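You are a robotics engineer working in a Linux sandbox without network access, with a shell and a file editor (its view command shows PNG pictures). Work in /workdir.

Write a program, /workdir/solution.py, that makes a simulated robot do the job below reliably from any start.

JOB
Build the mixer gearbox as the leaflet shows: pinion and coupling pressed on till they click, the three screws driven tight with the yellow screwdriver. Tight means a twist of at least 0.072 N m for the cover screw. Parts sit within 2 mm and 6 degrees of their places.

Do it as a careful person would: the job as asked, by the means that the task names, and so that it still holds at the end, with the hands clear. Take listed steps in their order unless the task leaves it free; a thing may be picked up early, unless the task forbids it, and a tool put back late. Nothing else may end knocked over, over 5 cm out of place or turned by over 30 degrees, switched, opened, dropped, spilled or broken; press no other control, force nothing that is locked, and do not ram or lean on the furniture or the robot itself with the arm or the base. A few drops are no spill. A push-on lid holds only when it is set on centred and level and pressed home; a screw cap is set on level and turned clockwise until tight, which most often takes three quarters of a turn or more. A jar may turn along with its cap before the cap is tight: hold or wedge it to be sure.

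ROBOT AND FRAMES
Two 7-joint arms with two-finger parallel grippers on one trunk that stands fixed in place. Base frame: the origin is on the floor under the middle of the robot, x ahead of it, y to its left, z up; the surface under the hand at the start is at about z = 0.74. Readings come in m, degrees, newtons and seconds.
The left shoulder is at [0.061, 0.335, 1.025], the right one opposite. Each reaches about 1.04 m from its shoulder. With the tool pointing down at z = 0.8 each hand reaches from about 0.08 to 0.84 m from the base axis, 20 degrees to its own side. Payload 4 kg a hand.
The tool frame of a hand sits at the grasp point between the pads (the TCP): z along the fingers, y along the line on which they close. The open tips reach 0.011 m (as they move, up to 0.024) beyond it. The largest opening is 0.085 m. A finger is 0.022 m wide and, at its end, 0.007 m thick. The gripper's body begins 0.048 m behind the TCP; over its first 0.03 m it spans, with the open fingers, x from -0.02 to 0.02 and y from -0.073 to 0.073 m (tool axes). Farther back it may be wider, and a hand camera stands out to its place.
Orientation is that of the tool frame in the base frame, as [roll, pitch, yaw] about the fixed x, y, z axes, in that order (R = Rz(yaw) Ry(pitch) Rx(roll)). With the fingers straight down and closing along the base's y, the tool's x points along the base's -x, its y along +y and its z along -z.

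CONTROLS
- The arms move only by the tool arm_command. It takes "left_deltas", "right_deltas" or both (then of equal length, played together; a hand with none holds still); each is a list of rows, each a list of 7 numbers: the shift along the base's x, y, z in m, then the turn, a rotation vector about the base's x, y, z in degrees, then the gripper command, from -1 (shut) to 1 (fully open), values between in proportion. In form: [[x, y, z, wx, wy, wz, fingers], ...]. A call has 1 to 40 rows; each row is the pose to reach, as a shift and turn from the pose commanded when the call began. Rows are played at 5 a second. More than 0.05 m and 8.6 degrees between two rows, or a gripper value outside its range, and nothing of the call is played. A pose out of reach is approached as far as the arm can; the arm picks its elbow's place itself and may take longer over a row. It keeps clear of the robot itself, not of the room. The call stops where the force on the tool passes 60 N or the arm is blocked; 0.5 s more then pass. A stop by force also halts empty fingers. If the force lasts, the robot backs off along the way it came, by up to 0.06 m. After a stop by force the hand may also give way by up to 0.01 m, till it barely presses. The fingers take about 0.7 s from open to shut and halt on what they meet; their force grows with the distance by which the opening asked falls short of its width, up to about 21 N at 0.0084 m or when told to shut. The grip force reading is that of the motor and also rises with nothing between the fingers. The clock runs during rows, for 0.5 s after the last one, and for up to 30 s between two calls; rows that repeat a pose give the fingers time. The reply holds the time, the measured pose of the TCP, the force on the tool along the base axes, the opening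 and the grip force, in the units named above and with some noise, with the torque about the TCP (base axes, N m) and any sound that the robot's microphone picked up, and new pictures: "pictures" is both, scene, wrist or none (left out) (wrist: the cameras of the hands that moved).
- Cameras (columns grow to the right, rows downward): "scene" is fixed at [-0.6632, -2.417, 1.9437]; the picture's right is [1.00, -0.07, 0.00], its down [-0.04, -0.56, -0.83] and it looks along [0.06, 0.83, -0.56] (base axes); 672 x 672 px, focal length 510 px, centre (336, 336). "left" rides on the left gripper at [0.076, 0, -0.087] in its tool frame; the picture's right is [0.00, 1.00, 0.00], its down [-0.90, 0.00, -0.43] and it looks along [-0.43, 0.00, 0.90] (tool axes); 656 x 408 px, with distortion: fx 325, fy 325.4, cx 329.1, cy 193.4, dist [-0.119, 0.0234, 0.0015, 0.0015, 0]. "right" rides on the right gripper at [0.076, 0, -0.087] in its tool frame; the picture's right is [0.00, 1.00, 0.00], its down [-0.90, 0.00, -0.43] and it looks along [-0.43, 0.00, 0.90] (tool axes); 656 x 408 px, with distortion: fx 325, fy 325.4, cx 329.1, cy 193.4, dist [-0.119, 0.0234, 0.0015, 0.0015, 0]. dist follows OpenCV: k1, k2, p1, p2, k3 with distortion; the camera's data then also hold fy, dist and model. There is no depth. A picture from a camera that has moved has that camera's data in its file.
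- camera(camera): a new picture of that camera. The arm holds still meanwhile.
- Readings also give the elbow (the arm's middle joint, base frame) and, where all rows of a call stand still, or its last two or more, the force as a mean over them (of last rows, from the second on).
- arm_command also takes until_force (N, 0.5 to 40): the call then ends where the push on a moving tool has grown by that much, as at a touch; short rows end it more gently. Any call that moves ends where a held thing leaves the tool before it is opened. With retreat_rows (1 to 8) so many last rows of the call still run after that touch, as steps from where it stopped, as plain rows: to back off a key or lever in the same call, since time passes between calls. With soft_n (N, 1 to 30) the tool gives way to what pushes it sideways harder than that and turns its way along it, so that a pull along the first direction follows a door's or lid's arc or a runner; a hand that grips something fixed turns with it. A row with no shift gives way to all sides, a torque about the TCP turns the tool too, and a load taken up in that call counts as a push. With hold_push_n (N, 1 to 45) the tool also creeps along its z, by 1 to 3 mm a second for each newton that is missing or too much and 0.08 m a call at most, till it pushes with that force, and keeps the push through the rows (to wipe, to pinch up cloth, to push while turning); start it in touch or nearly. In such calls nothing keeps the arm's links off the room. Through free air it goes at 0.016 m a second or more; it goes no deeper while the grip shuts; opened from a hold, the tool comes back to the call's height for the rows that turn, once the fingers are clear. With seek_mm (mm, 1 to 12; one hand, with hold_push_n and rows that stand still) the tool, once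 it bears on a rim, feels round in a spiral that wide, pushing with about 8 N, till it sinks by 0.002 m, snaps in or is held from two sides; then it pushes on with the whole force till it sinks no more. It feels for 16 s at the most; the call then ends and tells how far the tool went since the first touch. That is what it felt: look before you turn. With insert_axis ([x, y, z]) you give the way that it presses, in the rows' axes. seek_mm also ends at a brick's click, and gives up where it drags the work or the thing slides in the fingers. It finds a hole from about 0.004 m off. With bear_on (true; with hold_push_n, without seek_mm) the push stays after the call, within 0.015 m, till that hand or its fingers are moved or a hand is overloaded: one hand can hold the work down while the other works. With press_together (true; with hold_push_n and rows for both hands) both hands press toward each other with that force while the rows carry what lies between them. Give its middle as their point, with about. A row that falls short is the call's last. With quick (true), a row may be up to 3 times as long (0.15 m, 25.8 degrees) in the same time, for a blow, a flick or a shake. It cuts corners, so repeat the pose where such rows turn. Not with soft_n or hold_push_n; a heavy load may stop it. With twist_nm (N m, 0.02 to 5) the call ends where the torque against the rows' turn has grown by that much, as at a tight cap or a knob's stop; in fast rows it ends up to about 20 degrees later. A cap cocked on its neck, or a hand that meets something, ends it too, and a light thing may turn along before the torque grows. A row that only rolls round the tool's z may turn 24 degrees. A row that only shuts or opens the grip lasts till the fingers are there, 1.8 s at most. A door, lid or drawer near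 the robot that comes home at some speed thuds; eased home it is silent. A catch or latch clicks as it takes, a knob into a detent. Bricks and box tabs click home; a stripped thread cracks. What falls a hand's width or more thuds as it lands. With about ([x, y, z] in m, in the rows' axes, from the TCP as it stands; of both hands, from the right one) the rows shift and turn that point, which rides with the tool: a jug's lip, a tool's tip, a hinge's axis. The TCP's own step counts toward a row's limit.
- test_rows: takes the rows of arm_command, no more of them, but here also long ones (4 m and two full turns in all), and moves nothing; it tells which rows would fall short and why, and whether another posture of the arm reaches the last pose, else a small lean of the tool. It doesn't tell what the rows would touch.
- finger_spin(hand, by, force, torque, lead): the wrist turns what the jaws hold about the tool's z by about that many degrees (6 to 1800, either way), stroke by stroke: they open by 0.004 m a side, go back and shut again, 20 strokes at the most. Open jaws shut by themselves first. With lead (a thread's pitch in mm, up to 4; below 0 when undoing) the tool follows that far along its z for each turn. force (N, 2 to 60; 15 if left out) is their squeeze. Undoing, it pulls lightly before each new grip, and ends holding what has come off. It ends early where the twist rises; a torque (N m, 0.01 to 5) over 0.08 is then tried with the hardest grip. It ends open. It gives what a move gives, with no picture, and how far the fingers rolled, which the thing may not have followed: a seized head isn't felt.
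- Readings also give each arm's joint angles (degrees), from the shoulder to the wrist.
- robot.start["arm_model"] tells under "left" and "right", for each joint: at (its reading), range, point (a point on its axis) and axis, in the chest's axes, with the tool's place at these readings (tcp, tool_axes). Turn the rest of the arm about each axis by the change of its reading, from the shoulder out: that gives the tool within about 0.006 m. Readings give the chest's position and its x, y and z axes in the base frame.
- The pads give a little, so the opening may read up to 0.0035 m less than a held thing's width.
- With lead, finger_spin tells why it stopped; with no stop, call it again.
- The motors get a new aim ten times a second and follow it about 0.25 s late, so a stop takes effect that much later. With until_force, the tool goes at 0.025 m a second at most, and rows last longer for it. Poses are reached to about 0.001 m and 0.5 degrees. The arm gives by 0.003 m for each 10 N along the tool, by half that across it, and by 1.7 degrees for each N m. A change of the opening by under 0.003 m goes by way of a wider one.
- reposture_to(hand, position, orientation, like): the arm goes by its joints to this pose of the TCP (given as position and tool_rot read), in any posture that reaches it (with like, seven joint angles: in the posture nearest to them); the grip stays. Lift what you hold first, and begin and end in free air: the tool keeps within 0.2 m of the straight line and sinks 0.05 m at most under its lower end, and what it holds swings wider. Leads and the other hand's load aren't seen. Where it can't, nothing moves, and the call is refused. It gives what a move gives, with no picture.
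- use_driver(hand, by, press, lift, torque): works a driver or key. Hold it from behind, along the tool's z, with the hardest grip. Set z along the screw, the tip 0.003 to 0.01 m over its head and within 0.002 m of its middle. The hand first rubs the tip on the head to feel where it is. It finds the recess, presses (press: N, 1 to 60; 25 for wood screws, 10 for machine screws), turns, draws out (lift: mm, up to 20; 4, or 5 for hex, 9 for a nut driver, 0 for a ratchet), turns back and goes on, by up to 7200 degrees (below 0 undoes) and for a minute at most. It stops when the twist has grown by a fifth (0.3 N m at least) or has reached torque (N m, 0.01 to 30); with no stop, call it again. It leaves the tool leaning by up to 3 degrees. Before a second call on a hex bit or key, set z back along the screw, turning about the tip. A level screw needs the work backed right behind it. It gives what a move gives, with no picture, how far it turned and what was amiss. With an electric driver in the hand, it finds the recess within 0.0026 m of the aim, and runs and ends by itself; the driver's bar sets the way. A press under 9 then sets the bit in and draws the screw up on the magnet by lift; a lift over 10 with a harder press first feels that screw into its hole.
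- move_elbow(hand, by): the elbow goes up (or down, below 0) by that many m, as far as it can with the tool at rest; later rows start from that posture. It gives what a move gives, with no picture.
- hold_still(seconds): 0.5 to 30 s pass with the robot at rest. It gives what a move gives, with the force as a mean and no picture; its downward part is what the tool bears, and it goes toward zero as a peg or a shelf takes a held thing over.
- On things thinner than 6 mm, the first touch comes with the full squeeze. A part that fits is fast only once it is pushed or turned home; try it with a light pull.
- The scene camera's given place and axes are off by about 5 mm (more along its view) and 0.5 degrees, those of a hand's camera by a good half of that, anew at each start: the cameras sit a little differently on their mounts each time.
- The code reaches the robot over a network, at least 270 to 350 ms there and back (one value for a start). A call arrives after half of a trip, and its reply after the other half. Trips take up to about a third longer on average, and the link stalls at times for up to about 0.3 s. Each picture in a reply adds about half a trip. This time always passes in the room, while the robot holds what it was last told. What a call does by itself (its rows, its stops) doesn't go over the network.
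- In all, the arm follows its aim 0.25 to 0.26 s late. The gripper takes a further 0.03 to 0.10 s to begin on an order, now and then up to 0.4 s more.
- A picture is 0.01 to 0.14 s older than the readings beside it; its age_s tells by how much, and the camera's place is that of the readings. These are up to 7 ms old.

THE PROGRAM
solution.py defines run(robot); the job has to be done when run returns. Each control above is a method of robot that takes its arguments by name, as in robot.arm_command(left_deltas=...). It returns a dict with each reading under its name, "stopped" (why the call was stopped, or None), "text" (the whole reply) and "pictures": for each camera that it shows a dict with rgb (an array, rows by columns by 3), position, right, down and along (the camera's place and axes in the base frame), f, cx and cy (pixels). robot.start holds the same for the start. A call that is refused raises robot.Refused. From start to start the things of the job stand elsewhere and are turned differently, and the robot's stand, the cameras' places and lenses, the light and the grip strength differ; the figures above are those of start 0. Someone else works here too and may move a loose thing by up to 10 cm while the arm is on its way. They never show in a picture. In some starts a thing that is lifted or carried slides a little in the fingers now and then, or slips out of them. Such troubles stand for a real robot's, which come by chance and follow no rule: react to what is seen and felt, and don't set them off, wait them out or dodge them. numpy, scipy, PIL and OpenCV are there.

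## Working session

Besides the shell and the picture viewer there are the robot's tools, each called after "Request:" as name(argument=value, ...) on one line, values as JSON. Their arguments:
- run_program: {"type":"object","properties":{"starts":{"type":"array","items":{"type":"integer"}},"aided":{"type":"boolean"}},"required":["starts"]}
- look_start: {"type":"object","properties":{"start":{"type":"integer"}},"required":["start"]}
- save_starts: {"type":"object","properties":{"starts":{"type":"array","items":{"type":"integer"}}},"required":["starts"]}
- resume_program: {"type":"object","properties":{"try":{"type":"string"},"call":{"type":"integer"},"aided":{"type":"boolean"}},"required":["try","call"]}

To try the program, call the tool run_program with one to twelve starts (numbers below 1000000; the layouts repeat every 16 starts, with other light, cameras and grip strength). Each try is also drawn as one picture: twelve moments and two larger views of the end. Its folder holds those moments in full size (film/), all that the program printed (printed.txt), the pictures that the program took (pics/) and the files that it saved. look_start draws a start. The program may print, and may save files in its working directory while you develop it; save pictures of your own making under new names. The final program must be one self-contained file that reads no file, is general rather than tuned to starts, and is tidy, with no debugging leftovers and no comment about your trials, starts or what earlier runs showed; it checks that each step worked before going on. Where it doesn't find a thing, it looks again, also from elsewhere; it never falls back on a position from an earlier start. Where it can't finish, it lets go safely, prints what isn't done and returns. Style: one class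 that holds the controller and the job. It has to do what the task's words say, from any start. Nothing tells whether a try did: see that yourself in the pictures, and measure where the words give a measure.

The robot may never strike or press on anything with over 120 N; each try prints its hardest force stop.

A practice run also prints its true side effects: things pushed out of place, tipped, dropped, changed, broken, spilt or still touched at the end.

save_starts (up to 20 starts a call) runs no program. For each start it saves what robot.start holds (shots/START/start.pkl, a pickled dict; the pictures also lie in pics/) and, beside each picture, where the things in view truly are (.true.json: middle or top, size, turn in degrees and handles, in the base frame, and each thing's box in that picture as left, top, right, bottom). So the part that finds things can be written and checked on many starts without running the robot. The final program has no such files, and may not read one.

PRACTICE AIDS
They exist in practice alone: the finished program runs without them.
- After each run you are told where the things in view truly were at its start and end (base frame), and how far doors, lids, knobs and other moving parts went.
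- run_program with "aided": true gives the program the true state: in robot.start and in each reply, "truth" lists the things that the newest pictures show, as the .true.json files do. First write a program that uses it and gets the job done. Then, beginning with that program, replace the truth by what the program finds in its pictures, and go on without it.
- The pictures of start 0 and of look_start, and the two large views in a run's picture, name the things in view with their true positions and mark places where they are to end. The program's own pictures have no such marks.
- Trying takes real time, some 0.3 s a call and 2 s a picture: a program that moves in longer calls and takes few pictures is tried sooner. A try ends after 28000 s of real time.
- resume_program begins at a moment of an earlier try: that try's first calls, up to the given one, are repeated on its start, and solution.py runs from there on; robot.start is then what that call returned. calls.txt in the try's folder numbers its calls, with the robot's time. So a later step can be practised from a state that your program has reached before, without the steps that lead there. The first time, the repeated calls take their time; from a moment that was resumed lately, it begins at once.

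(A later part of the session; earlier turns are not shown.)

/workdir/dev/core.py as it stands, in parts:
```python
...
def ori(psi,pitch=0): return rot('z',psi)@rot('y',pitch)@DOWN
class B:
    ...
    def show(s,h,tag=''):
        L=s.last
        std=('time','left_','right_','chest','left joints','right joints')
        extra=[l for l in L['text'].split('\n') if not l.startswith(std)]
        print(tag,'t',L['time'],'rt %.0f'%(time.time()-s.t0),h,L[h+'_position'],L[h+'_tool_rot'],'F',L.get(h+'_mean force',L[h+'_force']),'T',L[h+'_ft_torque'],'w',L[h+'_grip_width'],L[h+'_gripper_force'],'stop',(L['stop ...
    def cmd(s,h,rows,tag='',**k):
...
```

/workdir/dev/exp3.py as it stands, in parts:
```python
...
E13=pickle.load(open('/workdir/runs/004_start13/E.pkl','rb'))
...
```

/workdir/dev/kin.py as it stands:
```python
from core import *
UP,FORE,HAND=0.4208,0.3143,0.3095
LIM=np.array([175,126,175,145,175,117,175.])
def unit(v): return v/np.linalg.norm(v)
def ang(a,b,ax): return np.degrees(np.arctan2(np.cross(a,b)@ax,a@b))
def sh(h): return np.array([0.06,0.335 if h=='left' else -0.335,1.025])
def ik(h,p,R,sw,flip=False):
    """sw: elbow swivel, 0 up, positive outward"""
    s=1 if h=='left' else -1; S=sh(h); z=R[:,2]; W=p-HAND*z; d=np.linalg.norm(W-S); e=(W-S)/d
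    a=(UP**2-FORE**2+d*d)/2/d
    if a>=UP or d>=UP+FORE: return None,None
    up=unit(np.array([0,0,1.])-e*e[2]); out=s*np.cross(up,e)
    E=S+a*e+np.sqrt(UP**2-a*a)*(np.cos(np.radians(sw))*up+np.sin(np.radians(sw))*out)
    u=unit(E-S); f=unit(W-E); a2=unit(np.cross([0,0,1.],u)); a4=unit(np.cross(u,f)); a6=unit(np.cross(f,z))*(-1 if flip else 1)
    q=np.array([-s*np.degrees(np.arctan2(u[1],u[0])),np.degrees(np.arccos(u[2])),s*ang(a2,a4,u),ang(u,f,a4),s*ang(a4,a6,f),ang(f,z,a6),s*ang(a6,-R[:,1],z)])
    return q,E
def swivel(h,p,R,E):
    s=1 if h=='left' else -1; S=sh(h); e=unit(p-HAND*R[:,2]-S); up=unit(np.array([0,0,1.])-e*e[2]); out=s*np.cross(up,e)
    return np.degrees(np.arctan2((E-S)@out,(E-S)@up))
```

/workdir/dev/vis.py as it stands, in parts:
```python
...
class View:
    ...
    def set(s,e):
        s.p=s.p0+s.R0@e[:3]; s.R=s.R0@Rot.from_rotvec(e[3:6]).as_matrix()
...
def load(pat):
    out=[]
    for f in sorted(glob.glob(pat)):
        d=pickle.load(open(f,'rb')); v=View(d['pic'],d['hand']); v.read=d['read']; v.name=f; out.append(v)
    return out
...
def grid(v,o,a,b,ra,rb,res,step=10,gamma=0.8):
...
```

```bash
cd /workdir; cat dev/exp1.py dev/exp3.py; cat solution.py; cat dev/vm.py dev/mont.py
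```

```text
from core import *
C=np.array([0.59,-0.1,0])
def tr(b,name):
    b.snap(b.h,name); 
    for t in b.last['truth']:
        if name in t['name']: print('    TRUTH',t['name'],np.round(np.array(t['centre'])-C,4),t['yaw'],t['tilt'],t['foot_top_z'])
def pick(b,h,p,dia,ztip,psi,pitch=0,zb=0.754):
    b.h=h
    R=ori(psi,pitch); w=min(dia+0.012,0.085)
    P=np.array([p[0],p[1],ztip])-R[:,2]*tip(dia)
    p0,R0=b.c[h]
    b.move(h,[P[0],P[1],max(p0[2],0.92)],R,g=gcmd(w),hold=0)
    b.move(h,P+[0,0,0.03],R); b.c[h]=b.pose(h); b.move(h,P,R,step=0.01)
    b.rel(h,[0,0,0],g=-1,hold=2,tag='close')
    p1,R1=b.pose(h); off=R1.T@(np.array([p[0],p[1],zb])-p1); off[1]=0
    Rrel=R1.T@R
    print('off',off)
    b.rel(h,[0,0,0.92-P[2]],n=5)
    return off
def put(b,h,name,off,xy,ztop,psi,push,pitch=0,seek=3,dia=0.02):
    R=ori(psi,pitch); P=C+[xy[0],xy[1],ztop+0.002]-R@off
    b.move(h,[P[0],P[1],0.92],R,hold=0)
    b.move(h,P+[0,0,0.01],R); b.c[h]=b.pose(h); b.move(h,P,R,step=0.01)
    p,R1=b.pose(h); print('   err',(p+R1@off-C-[xy[0],xy[1],ztop])*1000)
    b.rel(h,[0,0,0],hold=4,hold_push_n=push,seek_mm=seek,insert_axis=[0,0,-1],tag='seek')
    p,R1=b.pose(h); print('   at',(p+R1@off-C-[xy[0],xy[1],0])*1000)
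    tr(b,name)
def free(b,h,dia,name):
    b.rel(h,[0,0,0],g=gcmd(min(0.085,dia+0.008)),hold=1,tag='open')
    b.rel(h,[0,0,0.93-b.pose(h)[0][2]],n=5); tr(b,name)
from exp2 import *
from vis import *
E13=pickle.load(open('/workdir/runs/004_start13/E.pkl','rb'))
def pick_driver(b,h,alpha=40,depth=0.05):
    psi=-270 if h=='right' else 90
    R=ori(psi,90-alpha-4)
    butt=np.array([0.46,-0.365+0.102,0.7715]); ax=np.array([0,-np.cos(np.radians(4)),-np.sin(np.radians(4))])
    G=butt+ax*depth; P=G-R[:,2]*0.003+[0,0,0.003]
    b.joints=True
    b.move(h,[0.5,-0.3,0.95],ori(-140),hold=0); b.move(h,P+[0,0,0.1],R,g=gcmd(0.055)); b.move(h,P+[0,0,0.03],R,pictures='wrist'); b.keep(h,'pre')
    b.c[h]=b.pose(h); b.move(h,P,R,step=0.005,until_force=6)
    b.rel(h,[0,0,0],g=-1,hold=2,tag='close')
    p1,R1=b.pose(h); ot=R1.T@(butt+0.204*ax-p1); ot[1]=0; print('tip guess',ot)
    b.rel(h,[0,0,0.25],n=8,hold=1,pictures='wrist'); b.keep(h,'lift')
    return ot,(p1,R1)
def view(b,h):
    return View(b.last['pictures'][h],h,E13[h])
def blob(v,X,win=22):
    u=np.round(v.proj(X)).astype(int); k=v.f[0]/((X-v.p)@v.R[:,2])*0.001
    g=np.log(v.rgb.astype(np.float32).mean(2)+12)
    w=int(round(2.2*k))*2+1; box=cv2.blur(g,(w,w)); d=int(round(6*k))
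    sur=np.minimum.reduce([np.roll(box,d,1),np.roll(box,-d,1),np.roll(box,d+2,0),np.roll(box,-d-2,0)])
    S=sur-box; x0,y0=max(u[0]-win,0),max(u[1]-win,0); S=S[y0:u[1]+win,x0:u[0]+win]
    i,j=np.unravel_index(S.argmax(),S.shape); i+=y0; j+=x0
    lo,hi=np.exp(box[i,j]),np.exp(sur[i,j]); G=np.exp(g[max(i-2*d,0):i+2*d+1,j-d:j+d+1]); wt=np.clip(((lo+hi)/2-G)/(0.5*(hi-lo))+0.5,0,1)
    n,lab=cv2.connectedComponents((wt>0.3).astype(np.uint8),connectivity=4); wt=wt*(cv2.dilate((lab==lab[i-max(i-2*d,0),d]).astype(np.uint8),np.ones((3,3),np.uint8)))
    Y,Xx=np.indices(G.shape); return np.array([(wt*Xx).sum()/wt.sum()+j-d,(wt*Y).sum()/wt.sum()+max(i-2*d,0)]),wt.sum()
def tri(rs):
    rs=[(c,d/np.linalg.norm(d)) for c,d in rs]
    A=sum(np.eye(3)-np.outer(d,d) for c,d in rs); bb=sum((np.eye(3)-np.outer(d,d))@c for c,d in rs); X=np.linalg.solve(A,bb)
    return X,[round(float(np.linalg.norm(np.cross(X-c,d)))*1000,2) for c,d in rs]
def prep(b):
    b.move('left',[0.4,0.4,1.05],ori(45))
    h='right'; b.h=h
    a=np.radians(-84); u=np.array([np.cos(a),np.sin(a),0]); c=np.array([0.619,-0.345,0.764])
    g=c-0.005*u
    off=pick(b,h,g,0.04,0.771,-84,zb=0.764)
    R=ori(-90); P=C+[0,0.005,0.863]-R@off
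    b.move(h,[P[0],P[1],0.92],R); b.c[h]=b.pose(h); b.move(h,P,R,step=0.01)
    b.rel(h,[0,0,0],hold=14,hold_push_n=6,tag='push'); tr(b,'cover')
    free(b,h,0.04,'cover')
    for p,xy in [([0.686,-0.035],[0,0.075]),([0.696,-0.178],[0.034,-0.0695]),([0.502,-0.393],[-0.034,-0.0695])]:
        off=pick(b,h,p,0.009,0.7665,-180)
        put(b,h,'screw',off,xy,0.852,-180,6); free(b,h,0.009,'screw')
def screwtruth(b,xy):
    for t in b.last.get('truth',[]):
        if 'cover screw' in t['name'] and np.hypot(*(np.array(t['centre'][:2])-C[:2]-xy))<0.01: return (t['yaw'],t['foot_top_z'],t['tilt'])

def handover2(b):
    R=ori(-270); s=0.085; t=np.radians(3.8); a0=np.array([0,-np.cos(t),-np.sin(t)])
    butt=np.array([0.46,-0.365+0.102,0.7727]); P=butt+a0*s; P[2]=0.7815
    h='right'
    b.move(h,[0.5,-0.3,0.95],ori(-140),hold=0); b.move(h,P+[0,0,0.1],R,g=gcmd(0.05)); b.move(h,P+[0,0,0.02],R); b.c[h]=b.pose(h); b.move(h,P,R,step=0.005)
    b.rel(h,[0,0,0],g=-1,hold=2,tag='close')
    p1,R1=b.pose(h); ob=R1.T@(butt-p1); ob[1]=0; oa=R1.T@a0
    b.rel(h,[0,0,0.2],n=8,hold=1)
    Rr=ori(-270,-43); b.move(h,[0.40,-0.08,1.0],Rr)
    p1,R1=b.pose(h); B_=p1+R1@ob; Rl=ori(90,43.2); ax=Rl[:,2]; print(R1@oa,ax)
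    b.joints=True
    b.move('left',B_-0.06*ax+[0,0.05,0.05],Rl,g=gcmd(0.06)); b.move('left',B_-0.04*ax,Rl,pictures='wrist'); b.keep('left','butt'); b.c['left']=b.pose('left')
    b.move('left',B_+0.035*ax,Rl,step=0.008); b.move('left',B_+0.06*ax,Rl,step=0.002,until_force=2.5,tag='in')
    b.rel('left',[0,0,0],g=-1,hold=2,tag='close')
    p2,R2=b.pose('left'); ot=R2.T@(B_+0.204*(R1@oa)-p2); print('tip',ot)
    b.rel(h,[0,0,0],g=gcmd(0.06),hold=2,tag='open')
    b.rel(h,-Rr[:,2]*0.08,n=4); b.move(h,[0.45,-0.35,1.05],ori(-270))
    return ot
def measure(b,ot,T=np.array([0.47,-0.1,0.80])):
    rs=[]; h='left'; ax=ot/np.linalg.norm(ot)
    b.move(h,[0.45,0.0,1.08],ori(135))
    for i,psi in enumerate((180,270)):
        R=ori(psi); b.move(h,T-R@ot,R,pictures='wrist'); b.keep(h,'own'); p,R1=b.pose(h)
        if i==0: b.look('right',T,0.25,ori(-270,-35),'tip',up=0)
        else: b.snap('right','tip')
        v=view(b,'right'); u,a=blob(v,p+R1@(ot-0.0075*ax)); print(u,a); rs.append((R1.T@(v.p-p),R1.T@v.ray(u)))
    X,e=tri(rs); ot2=X+0.0075*ax; print('TIP',ot,ot2,e)
    b.move('right',[0.45,-0.45,1.05],ori(-200))
    b.move(h,[0.47,-0.05,1.08],ori(180))
    return ot2
from kin import *
def rpy(R): return [float(x) for x in Rot.from_matrix(R).as_euler('xyz',degrees=True)]
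def repost(b,h,p,R,sw,flip):
    q,E=ik(h,np.array(p),R,sw,flip); print('like',np.round(q))
    b.last=b.r.reposture_to(hand=h,position=[float(x) for x in p],orientation=rpy(R),like=[float(x) for x in q]); b.c[h]=b.pose(h); b.show(h,'repost')
def pick_driver2(b,h,al,depth=0.044):
    R=ori(90,86.2-al); t=np.radians(3.8)
    butt=np.array([0.46,-0.365+0.102,0.7727]); ax=np.array([0,-np.cos(t),-np.sin(t)])
    G=butt+ax*depth; P=G-R[:,2]*0.002; P[2]=0.7785
    b.joints=True
    b.move(h,[0.5,-0.3,1.05],ori(-140),hold=0,g=gcmd(0.055))
    repost(b,h,P+[0.02,0,0.25],R,20,True)
    b.move(h,P+[0,0,0.03],R,pictures='wrist'); b.keep(h,'pre')
    b.c[h]=b.pose(h); b.move(h,P,R,step=0.005,until_force=6)
    b.rel(h,[0,0,0],g=-1,hold=2,tag='close',pictures='wrist'); b.keep(h,'closed')
    p1,R1=b.pose(h); ot=R1.T@(butt+0.204*ax-p1); ot[1]=0; print('tip guess',ot)
    v=view(b,h); a=R1.T@ax; u,ar=blob(v,p1+R1@(ot-0.0075*a)); X=v.onz(u,0.7597); ot=R1.T@(X-p1)+0.0075*a; print('tip seen',ot,u,ar)
    b.rel(h,[0,0,0.25],n=8,hold=1,pictures='wrist'); b.keep(h,'lift')
    return ot,a,(p1,R1)
import sys; sys.path.insert(0,'/workdir/dev')
from exp3 import *
def run(robot):
    b=B(robot); b.show=lambda *a,**k:None
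    b.move('left',[0.4,0.4,1.05],ori(45))
    h='right'; R=ori(-90); rng=np.random.default_rng(0)
    def err(P): 
        p,R1=b.pose(h); return np.round((p-P)*1000,1)
    def seq(pts):
        p0=b.c[h][0]; b.cmd(h,[list(p-p0)+[0,0,0,1] for p in pts])
    b.move(h,[0.5,-0.2,0.98],R)
    for name in ('plain','plain_same','slow','hold10','dither','until'):
        out=[]
        for i in range(6):
            P=np.array([0.55,-0.25,0.90])+(rng.uniform(-1,1,3)*[0.1,0.1,0.01] if name!='plain_same' else 0)
            if name=='plain_same': b.move(h,P+[0.1,0,0.06],R,hold=0)
            b.move(h,P+[0,0,0.05],R,hold=0); e0=err(P+[0,0,0.05]); z=np.array([0,0,0.001])
            if name.startswith('plain'): seq([P+z*d for d in (35,20,10,0,0,0)])
            if name=='slow': seq([P+z*d for d in (35,20,14,10,8,6,4,3,2,1,0,0)])
            if name=='hold10': seq([P+z*d for d in (35,20,10)+(0,)*12])
            if name=='dither': seq([P+z*d for d in (35,20,10)]+[P+0.001*a*np.array([np.cos(k*2.2),np.sin(k*2.2),np.cos(k*2.9)]) for k,a in enumerate((3,3,2.5,2,1.6,1.2,.9,.6,.3,0,0))])
            if name=='until': b.move(h,P,R,step=0.01,until_force=5)
            e1=err(P); b.last=robot.hold_still(seconds=1.5); e2=err(P)
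            line='%s hover %s land %s later %s'%(name,e0,e1,e2)
            if name in('plain','slow'):
                for k in range(3):
                    b.rel(h,-err(P)/1000*(1 if name=='plain' else 0.6),hold=1); line+=' corr %s'%err(P)
            print(line,flush=True)
    R=ori(-180); b.move(h,[0.5,-0.15,1.0],R)
    b.move('left',[0.45,0.25,1.05],ori(90),hold=0)
    b.look('left',[0.5,-0.15,1.06],0.34,ori(90,65),'grip',up=0.2)
    for psi in (-180,-270,-90):
        for w in (0.085,0.045,0.01):
            b.move(h,[0.5,-0.15,1.0],ori(psi),g=gcmd(w),hold=3); b.snap('left','grip')
            if psi==-180: break
            if psi==-90: break
    print('\n'*60)
import sys,pickle
from PIL import Image, ImageDraw
# usage: vm.py out cols scale x0,y0,x1,y1|- files.pkl...
out,cols,scale,crop=sys.argv[1],int(sys.argv[2]),float(sys.argv[3]),sys.argv[4]
fs=sys.argv[5:]
ims=[Image.open(f).convert('RGB') if f.endswith('png') else Image.fromarray(pickle.load(open(f,'rb'))['pic']['rgb']) for f in fs]
if crop!='-': ims=[i.crop(eval(crop)) for i in ims]
w,h=int(max(i.width for i in ims)*scale),int(max(i.height for i in ims)*scale)
W=Image.new('RGB',(w*cols,h*((len(ims)+cols-1)//cols)))
for i,(im,f) in enumerate(zip(ims,fs)):
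    im=im.resize((int(im.width*scale),int(im.height*scale)),Image.LANCZOS); ImageDraw.Draw(im).text((3,3),f.split('/')[-1],fill=(255,0,0))
    W.paste(im,(w*(i%cols),h*(i//cols)))
W.save(out)
import sys
from PIL import Image, ImageDraw
# usage: mont.py out cols scale rot files...
out,cols,scale,rot=sys.argv[1],int(sys.argv[2]),float(sys.argv[3]),int(sys.argv[4])
fs=sys.argv[5:]
ims=[Image.open(f).convert('RGB').rotate(rot) for f in fs]
w,h=int(max(i.width for i in ims)*scale),int(max(i.height for i in ims)*scale)
W=Image.new('RGB',(w*cols,h*((len(ims)+cols-1)//cols)))
for i,(im,f) in enumerate(zip(ims,fs)):
    im=im.resize((int(im.width*scale),int(im.height*scale)),Image.LANCZOS); ImageDraw.Draw(im).text((3,3),'/'.join(f.split('/')[-1:]),fill=(255,0,0))
    W.paste(im,(w*(i%cols),h*(i//cols)))
W.save(out)
```

View /workdir/start0/pics/000_left.png

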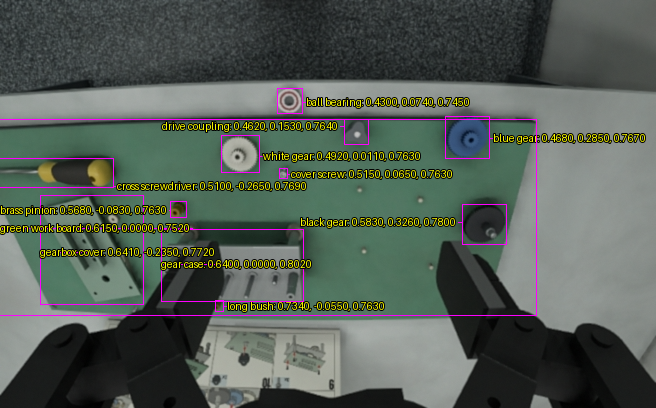

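```bash
cd /workdir; python dev/vm.py /tmp/a.png 2 1.3 - runs/018_start13/v_00[1-6]_grip.pkl; python - <<'E'
import json,glob
f=glob.glob('shots/13/pics/*.true.json'); print(f)
d=json.load(open(f[0])); print(json.dumps(d)[:3000])
E
```

```text
['shots/13/pics/000_scene.true.json', 'shots/13/pics/000_right.true.json', 'shots/13/pics/000_left.true.json']
{"time_s": 0.0, "things": [{"name": "white gear", "centre": [0.41, 0.094, 0.763], "size": [0.043, 0.043, 0.018], "yaw": 37.0, "tilt": 0, "foot_top_z": [0.754, 0.771], "box": [499, 234, 507, 240]}, {"name": "blue gear", "centre": [0.555, 0.097, 0.767], "size": [0.047, 0.047, 0.026], "yaw": -95.0, "tilt": 0, "foot_top_z": [0.754, 0.78], "box": [524, 233, 533, 238]}, {"name": "black gear", "centre": [0.49, 0.235, 0.78], "size": [0.053, 0.053, 0.052], "yaw": 20.0, "tilt": 0, "foot_top_z": [0.754, 0.805], "box": [507, 218, 517, 226]}, {"name": "long bush", "centre": [0.554, 0.226, 0.763], "size": [0.013, 0.013, 0.018], "yaw": -113.0, "tilt": 0, "foot_top_z": [0.754, 0.772]}, {"name": "short bush", "centre": [0.643, 0.226, 0.759], "size": [0.013, 0.013, 0.01], "yaw": 170.0, "tilt": 0, "foot_top_z": [0.754, 0.763]}, {"name": "ball bearing", "centre": [0.405, -0.08, 0.759], "size": [0.028, 0.028, 0.01], "yaw": 117.0, "tilt": 0, "foot_top_z": [0.754, 0.764]}, {"name": "gearbox cover", "centre": [0.619, -0.345, 0.772], "size": [0.17, 0.088, 0.016], "yaw": -84.0, "tilt": 0, "foot_top_z": [0.764, 0.78], "box": [550, 270, 582, 291]}, {"name": "brass pinion", "centre": [0.716, -0.01, 0.763], "size": [0.015, 0.015, 0.018], "yaw": -41.0, "tilt": 0, "foot_top_z": [0.754, 0.772]}, {"name": "cover screw", "centre": [0.696, -0.178, 0.763], "size": [0.009, 0.009, 0.018], "yaw": -41.0, "tilt": 0, "foot_top_z": [0.754, 0.772]}, {"name": "cover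 screw", "centre": [0.686, -0.035, 0.763], "size": [0.009, 0.009, 0.018], "yaw": 57.0, "tilt": 0, "foot_top_z": [0.754, 0.772]}, {"name": "cover screw", "centre": [0.502, -0.393, 0.763], "size": [0.009, 0.009, 0.018], "yaw": 146.0, "tilt": 0, "foot_top_z": [0.754, 0.772]}, {"name": "drive coupling", "centre": [0.409, -0.203, 0.764], "size": [0.026, 0.028, 0.021], "yaw": 40.0, "tilt": 0, "foot_top_z": [0.754, 0.775]}, {"name": "gear case", "centre": [0.59, -0.1, 0.802], "size": [0.17, 0.09, 0.096], "yaw": -90.0, "tilt": 0, "foot_top_z": [0.754, 0.85], "box": [534, 233, 561, 263]}, {"name": "cross screwdriver", "centre": [0.46, -0.365, 0.769], "size": [0.204, 0.034, 0.031], "yaw": -90.0, "tilt": 0, "foot_top_z": [0.754, 0.785], "handles": [[0.46, -0.309, 0.769]], "box": [527, 268, 541, 296]}, {"name": "green work board", "centre": [0.565, -0.1, 0.752], "size": [0.76, 0.33, 0.024], "yaw": -90.0, "tilt": 0, "foot_top_z": [0.74, 0.764], "box": [494, 222, 597, 300]}, {"name": "leaflet", "centre": [0.858, -0.157, 0.873], "size": [0.42, 0.193, 0.265], "yaw": -87.0, "tilt": 0, "foot_top_z": [0.74, 1.005], "box": [565, 200, 648, 287]}]}
```

View /tmp/a.png

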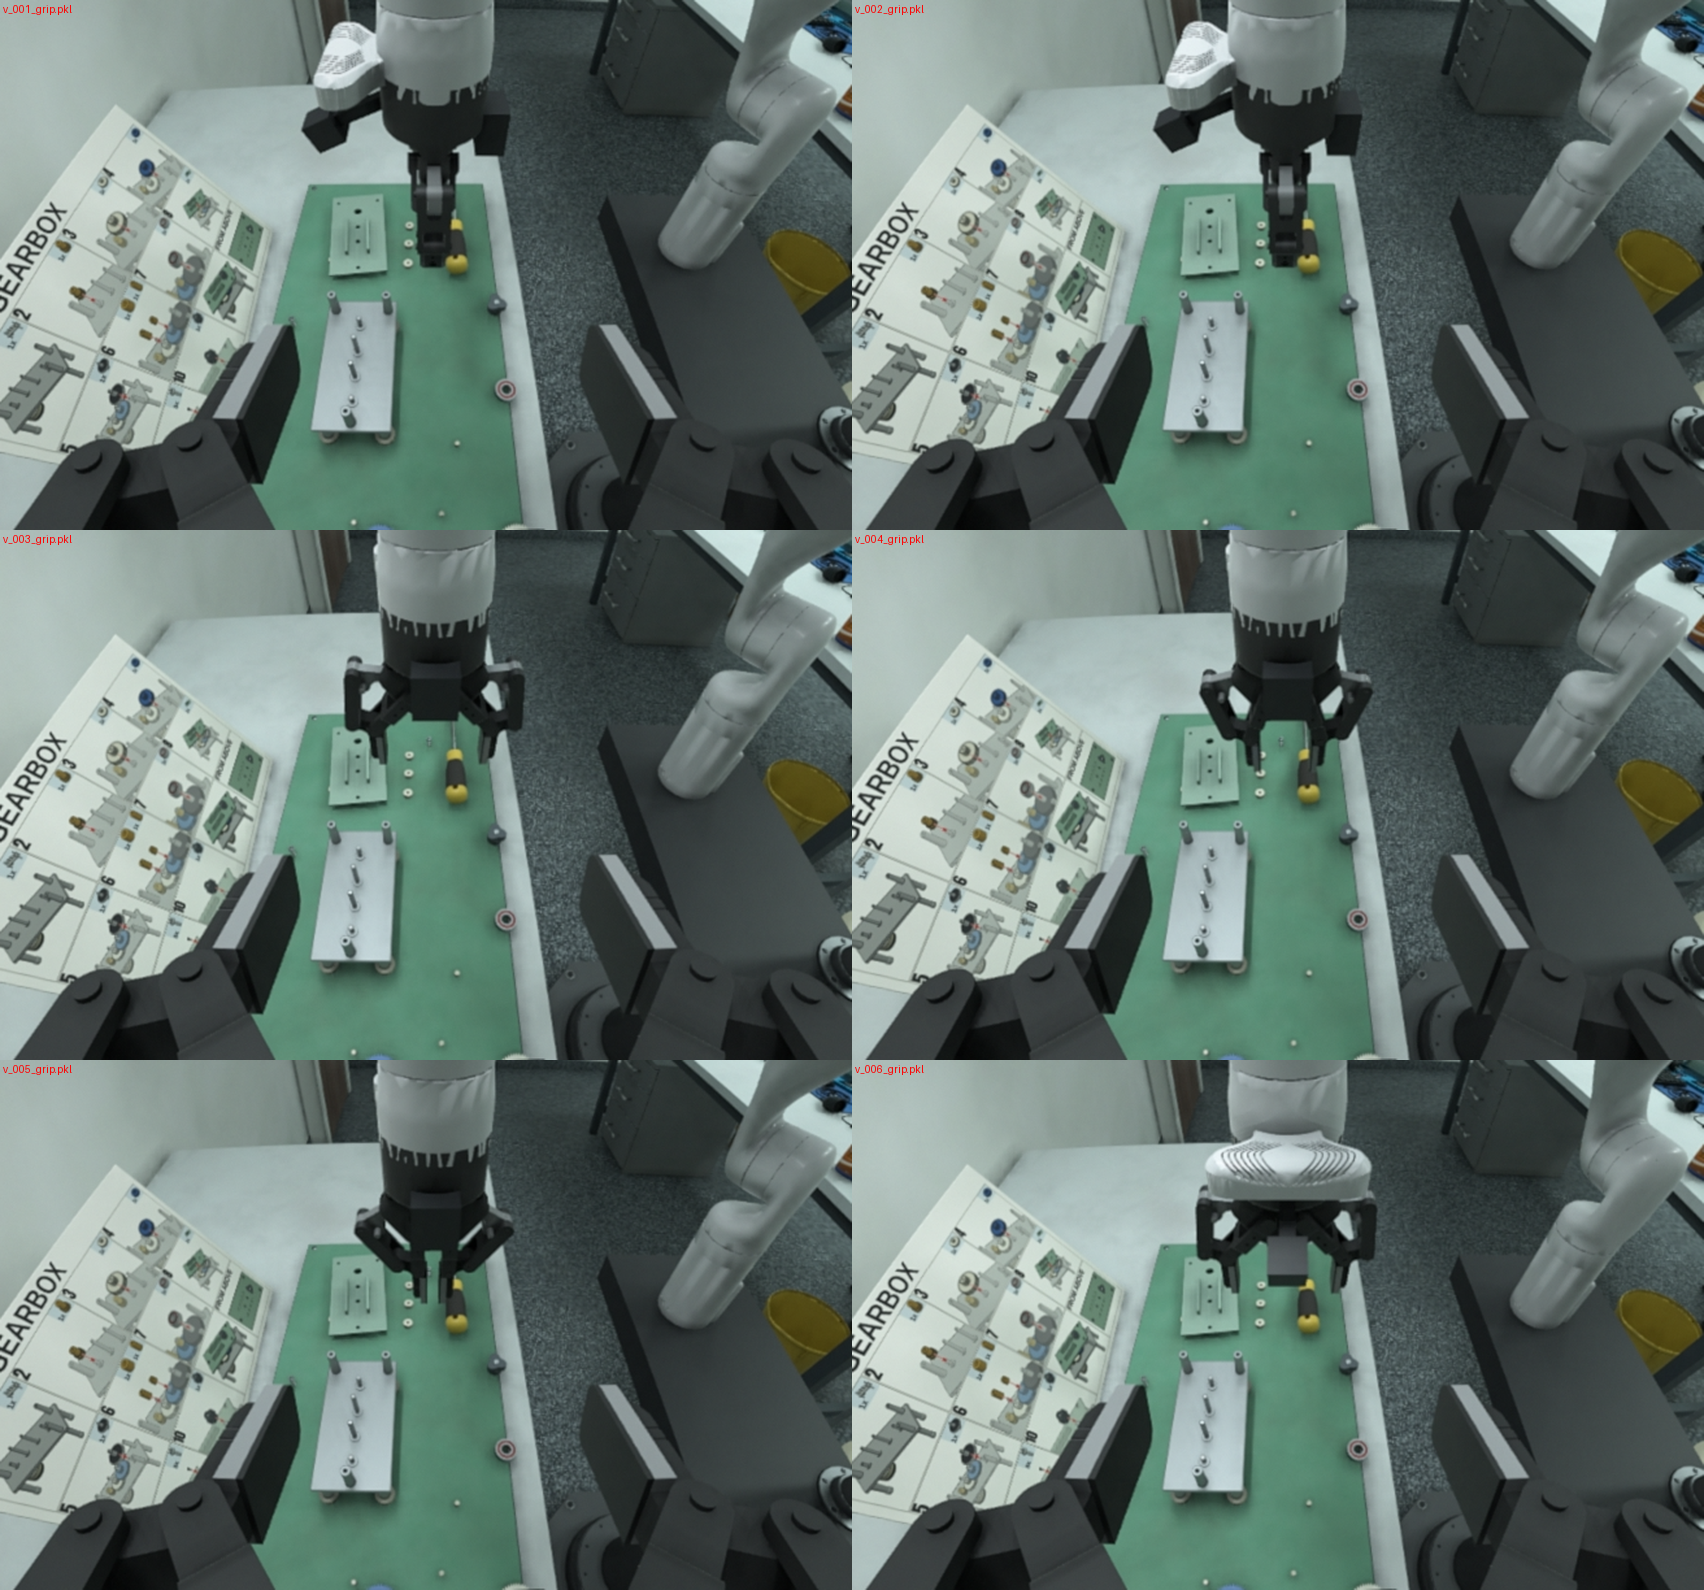

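```bash
cd /workdir; cat > /tmp/g.py <<'E'
import sys; sys.path.insert(0,'/workdir/dev')
from exp3 import *
from PIL import Image
vs=load('runs/018_start13/v_00*_grip.pkl')
ims=[]
for i in (0,2,3,4):
    v=vs[i]; v.set(E13['left']); r=v.read
    p=np.array(r['right_position']); R=Rot.from_euler('xyz',r['right_tool_rot'],degrees=True).as_matrix()
    a=R[:,0] if i==0 else R[:,1]
    ims.append(grid(v,p,a,R[:,2],(-110,110),(-200,40),0.4,step=20,gamma=0.55))
Image.fromarray(np.vstack([np.hstack(ims[:2]),np.hstack(ims[2:])])).save('/tmp/a.png')
E
python /tmp/g.py
```

```text
(no output)
```

View /tmp/a.png

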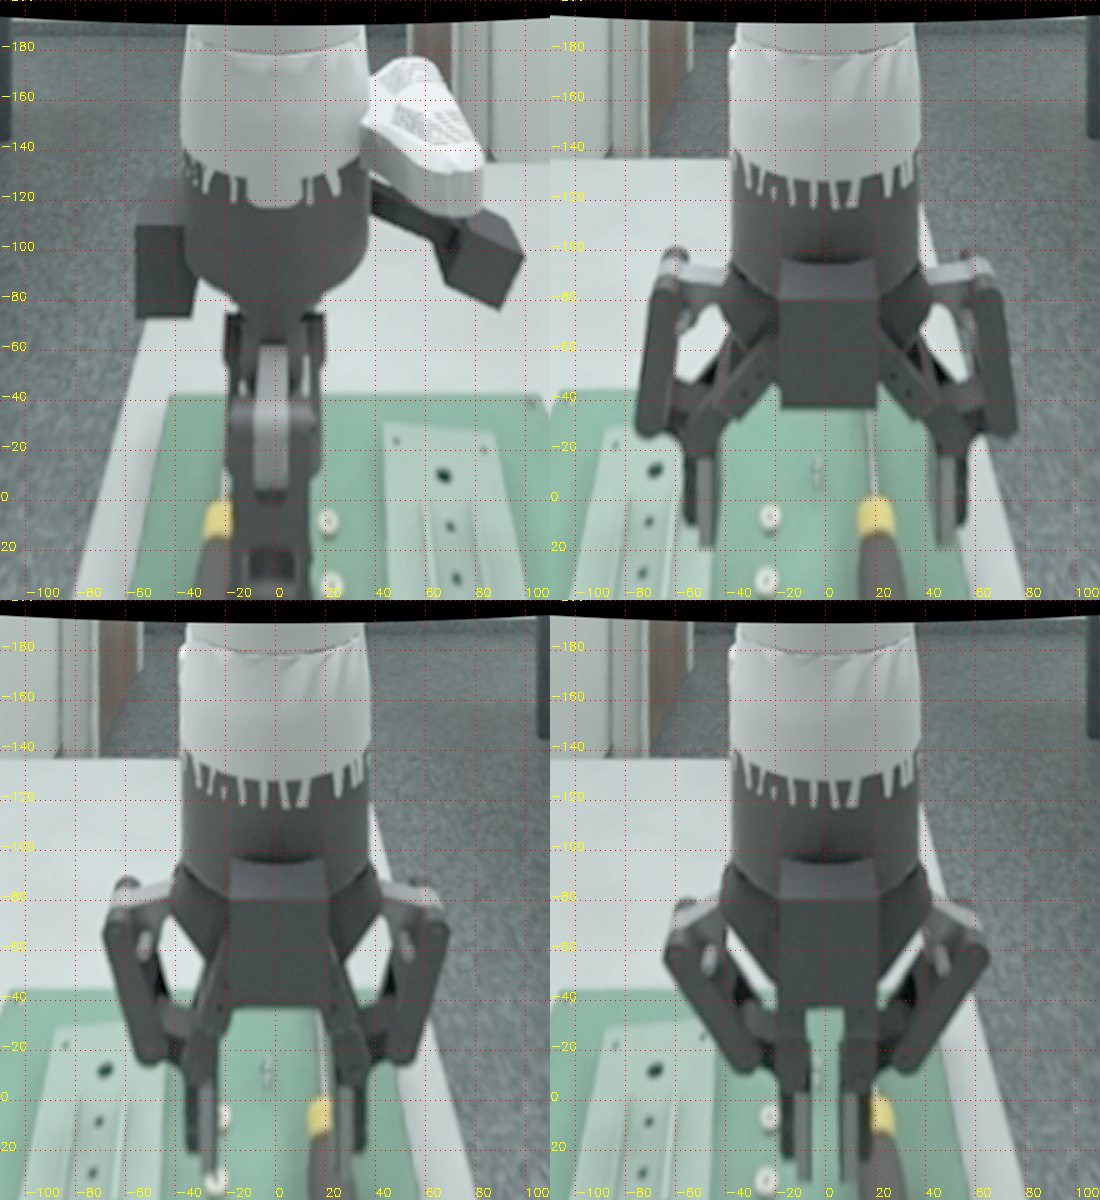

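```bash
cd /workdir
python - <<'E'
import json,numpy as np
for s in range(16):
    T={}
    for c in('scene','left','right'):
        for t in json.load(open(f'shots/{s}/pics/000_{c}.true.json'))['things']: T[(t['name'],tuple(t['centre']))]=t
    C=[t for t in T.values() if t['name']=='gear case'][0]['centre']
    out=[]
    for t in T.values():
        d=(np.array(t['centre'])-C)*1000
        if t['name']=='leaflet': out.append('LEAF(%d,%d,%d,%s)'%(d[0],d[1],t['yaw'],t['size'][1]))
        elif t['name'] in('gear case','green work board','cross screwdriver'): continue
        elif t['name']=='gearbox cover': out.append('COVER(%d,%d,y%d,t%d,%s)'%(d[0],d[1],t['yaw'],t['tilt'],t['foot_top_z']))
        elif t['tilt']>1 or abs(t['foot_top_z'][0]-.754)>.0011 or d[0]<-170: out.append('%s(%d,%d,t%d,z%d)'%(t['name'],d[0],d[1],t['tilt'],t['foot_top_z'][0]*1000))
    print(s,C[:2],*out)
E
cat > dev/mo.py <<'E'
from kin import *
from vis import View
CAM=np.array([0.076,0,-0.087])
def radial(h,p): d=np.array(p)[:2]-sh(h)[:2]; return np.degrees(np.arctan2(d[1],d[0]))
def unwrap(h,p,psi): r=radial(h,p); return r+(psi-r)%360
class M:
    def __init__(s,robot):
        s.r=robot; s.last=robot.start; s.n=0; s.t0=time.time(); s.g={'left':1.,'right':1.}
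        s.c={h:np.array([*s.last[h+'_position'],360. if h=='right' else 0.,0]) for h in('left','right')}
    def play(s,goals,hold=2,**k):
        n=1
        for h,q in goals.items():
            d=np.array(q)-s.c[h]; n=max(n,int(max(np.linalg.norm(d[:3])/0.045,np.hypot(d[3],d[4])/8.3))+1)
        T=list(np.arange(1,n+1)/n)+[1]*hold; start={h:s.c[h].copy() for h in goals}
        for i in range(0,len(T),40):
            args={}
            for h,q in goals.items():
                R0=ori(*s.c[h][3:]); rows=[]
                for t in T[i:i+40]:
                    w=start[h]+(np.array(q)-start[h])*t
                    rows.append([float(x) for x in (*(w[:3]-s.c[h][:3]),*Rot.from_matrix(ori(*w[3:])@R0.T).as_rotvec(degrees=True),s.g[h])])
                s.c[h]=w; args[h+'_deltas']=rows
            s.last=s.r.arm_command(**args,**(k if i+40>=len(T) else {}))
        for h,q in goals.items():
            e=np.array(s.last[h+'_position'])-q[:3]
            if np.linalg.norm(e)>0.004 or s.last['stopped']:
                print('OFF',h,np.round(q,3),np.round(e*1000),s.last['stopped'],s.last[h+'_joint angles']); s.c[h][:3]=s.last[h+'_position']
            if 'pictures' in k:
                s.n+=1; pickle.dump({'pic':s.last['pictures'][h],'hand':h,'read':{k:v for k,v in s.last.items() if k not in('pictures','text')}},open(f'v_{s.n:03d}_{s.tag}.pkl','wb'))
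    def campose(s,h,cam,psi,pitch):
        p=np.array(cam)-ori(psi,pitch)@CAM
        return np.array([*p,unwrap(h,p,psi),pitch])
    def lookpose(s,h,target,dist,psi,pitch):
        al=ori(psi,pitch)@np.array([-0.43,0,0.9])
        return s.campose(h,np.array(target)-dist*al,psi,pitch)
    def swivel(s,h):
        return swivel(h,s.c[h][:3],ori(*s.c[h][3:]),np.array(s.last[h+'_elbow']))
E
cat > solution.py <<'E'
import sys; sys.path.insert(0,'/workdir/dev')
from mo import *
import json
def run(robot):
    m=M(robot); print('wall',time.time())
    things={(t['name'],tuple(t['centre'])):t for t in robot.start['truth']}
    C=np.array([t for t in things.values() if t['name']=='gear case'][0]['centre'])*[1,1,0]
    m.tag='survey'
    for dx,ys in((-0.11,(0.375,0.225,0.075)),(0.05,(0.075,0.225,0.375))):
        for y in ys:
            m.play({'left':m.campose('left',C+[dx,y,1.06],180,25.5),'right':m.campose('right',C+[dx,y-0.45,1.06],180,25.5)},pictures='wrist')
            for t in m.last['truth']: things[(t['name'],tuple(t['centre']))]=t
            print(m.last['time'],[round(m.swivel(h)) for h in m.c],m.last['left_joint angles'],m.last['right_joint angles'])
    json.dump(list(things.values()),open('things.json','w'))
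    park={'left':np.array([0.42,0.45,1.05,180,0]),'right':np.array([0.42,-0.45,1.05,180,0])}
    m.play(park,hold=0)
    for h in m.c:
        m.tag='calib'; r=radial(h,C)
        for rel,pitch in((60,10),(180,25),(180,55),(300,10)):
            m.play({h:m.lookpose(h,C+[0,0,0.8465],0.22,r+rel,pitch)},pictures='wrist')
            print(m.last['time'],round(m.swivel(h)),m.last[h+'_joint angles'])
        mine=[t for t in things.values() if t['name'] not in('gear case','green work board','leaflet') and (t['centre'][1]>0)==(h=='left')]
        for i,t in enumerate(sorted(mine,key=lambda t:t['centre'][1])):
            m.tag='near_'+t['name'].replace(' ','_'); r=radial(h,t['centre'])
            for rel,pitch in((180,15),(130 if i%2 else 230,0)):
                q=m.lookpose(h,t['centre'],0.26,r+rel,pitch)
                while ik(h,q[:3],ori(*q[3:]),0)[0] is None or ik(h,q[:3],ori(*q[3:]),0)[0][3]<20: pitch+=5; q=m.lookpose(h,t['centre'],0.26,r+rel,pitch)
                q[2]=max(q[2],0.9)
                m.play({h:q},pictures='wrist')
                if t['tilt']<2 and t['name']!='gearbox cover': break
        m.play({h:park[h]},hold=0)
    print('wall',time.time(),m.last['time'])
E
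```

```text
0 [0.64, 0.0] blue gear(-172,285,t0,z754) ball bearing(-210,74,t0,z740) COVER(1,-235,y13,t3,[0.76, 0.784]) drive coupling(-178,153,t0,z754)
1 [0.59, 0.05] blue gear(-188,212,t0,z754) short bush(-195,-162,t90,z738) COVER(63,-235,y12,t0,[0.764, 0.78])
2 [0.69, -0.05] white gear(-204,30,t24,z739) COVER(60,-227,y-64,t0,[0.764, 0.78]) drive coupling(-181,-191,t0,z754)
3 [0.64, -0.1] COVER(61,-243,y-117,t0,[0.764, 0.78]) cover screw(-180,37,t0,z754) cover screw(-181,8,t0,z754)
4 [0.59, 0.0] short bush(-184,-194,t0,z754) COVER(35,-230,y-90,t0,[0.764, 0.78]) cover screw(-199,-82,t80,z736) drive coupling(-224,48,t90,z731)
5 [0.59, 0.0] white gear(-195,80,t40,z736) black gear(-172,275,t0,z754) long bush(-170,-225,t0,z754) COVER(29,-275,y-86,t0,[0.764, 0.78]) drive coupling(-213,-144,t90,z731)
6 [0.69, -0.1] long bush(-200,194,t90,z738) ball bearing(-170,102,t0,z754) COVER(63,-279,y13,t9,[0.754, 0.789]) cover screw(-193,-44,t0,z740) drive coupling(-185,-204,t0,z754)
7 [0.59, 0.1] blue gear(-206,161,t13,z734) ball bearing(-182,-104,t0,z754) COVER(35,-230,y-90,t0,[0.764, 0.78]) cover screw(-213,-66,t0,z740)
8 [0.49, -0.05] white gear(-208,54,t22,z738) black gear(-214,190,t51,z723) COVER(22,-188,y32,t0,[0.764, 0.78]) cover screw(-188,-10,t0,z754) LEAF(305,-45,-101,0.193)
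9 [0.54, 0.0] white gear(-207,10,t23,z738) COVER(60,-215,y175,t8,[0.754, 0.784]) brass pinion(-175,108,t0,z754) cover screw(-193,-179,t0,z740)
10 [0.49, 0.05] COVER(74,-312,y-96,t5,[0.752, 0.785]) LEAF(277,32,-96,0.193)
11 [0.64, -0.05] ball bearing(-180,-181,t0,z754) COVER(56,-256,y-34,t0,[0.764, 0.78]) cover screw(-198,111,t0,z740)
12 [0.64, -0.05] COVER(68,-301,y-102,t5,[0.753, 0.786]) brass pinion(-202,74,t95,z736) cover screw(-204,-5,t0,z740)
13 [0.59, -0.1] white gear(-180,194,t0,z754) ball bearing(-184,20,t0,z754) COVER(29,-244,y-84,t0,[0.764, 0.78]) drive coupling(-181,-103,t0,z754) LEAF(268,-56,-87,0.193)
14 [0.69, 0.0] black gear(-181,176,t0,z754) COVER(35,-230,y-90,t0,[0.764, 0.78]) cover screw(-184,-127,t0,z754) drive coupling(-185,77,t0,z754)
15 [0.69, -0.1] blue gear(-174,188,t0,z754) COVER(35,-230,y-90,t0,[0.764, 0.78])
```

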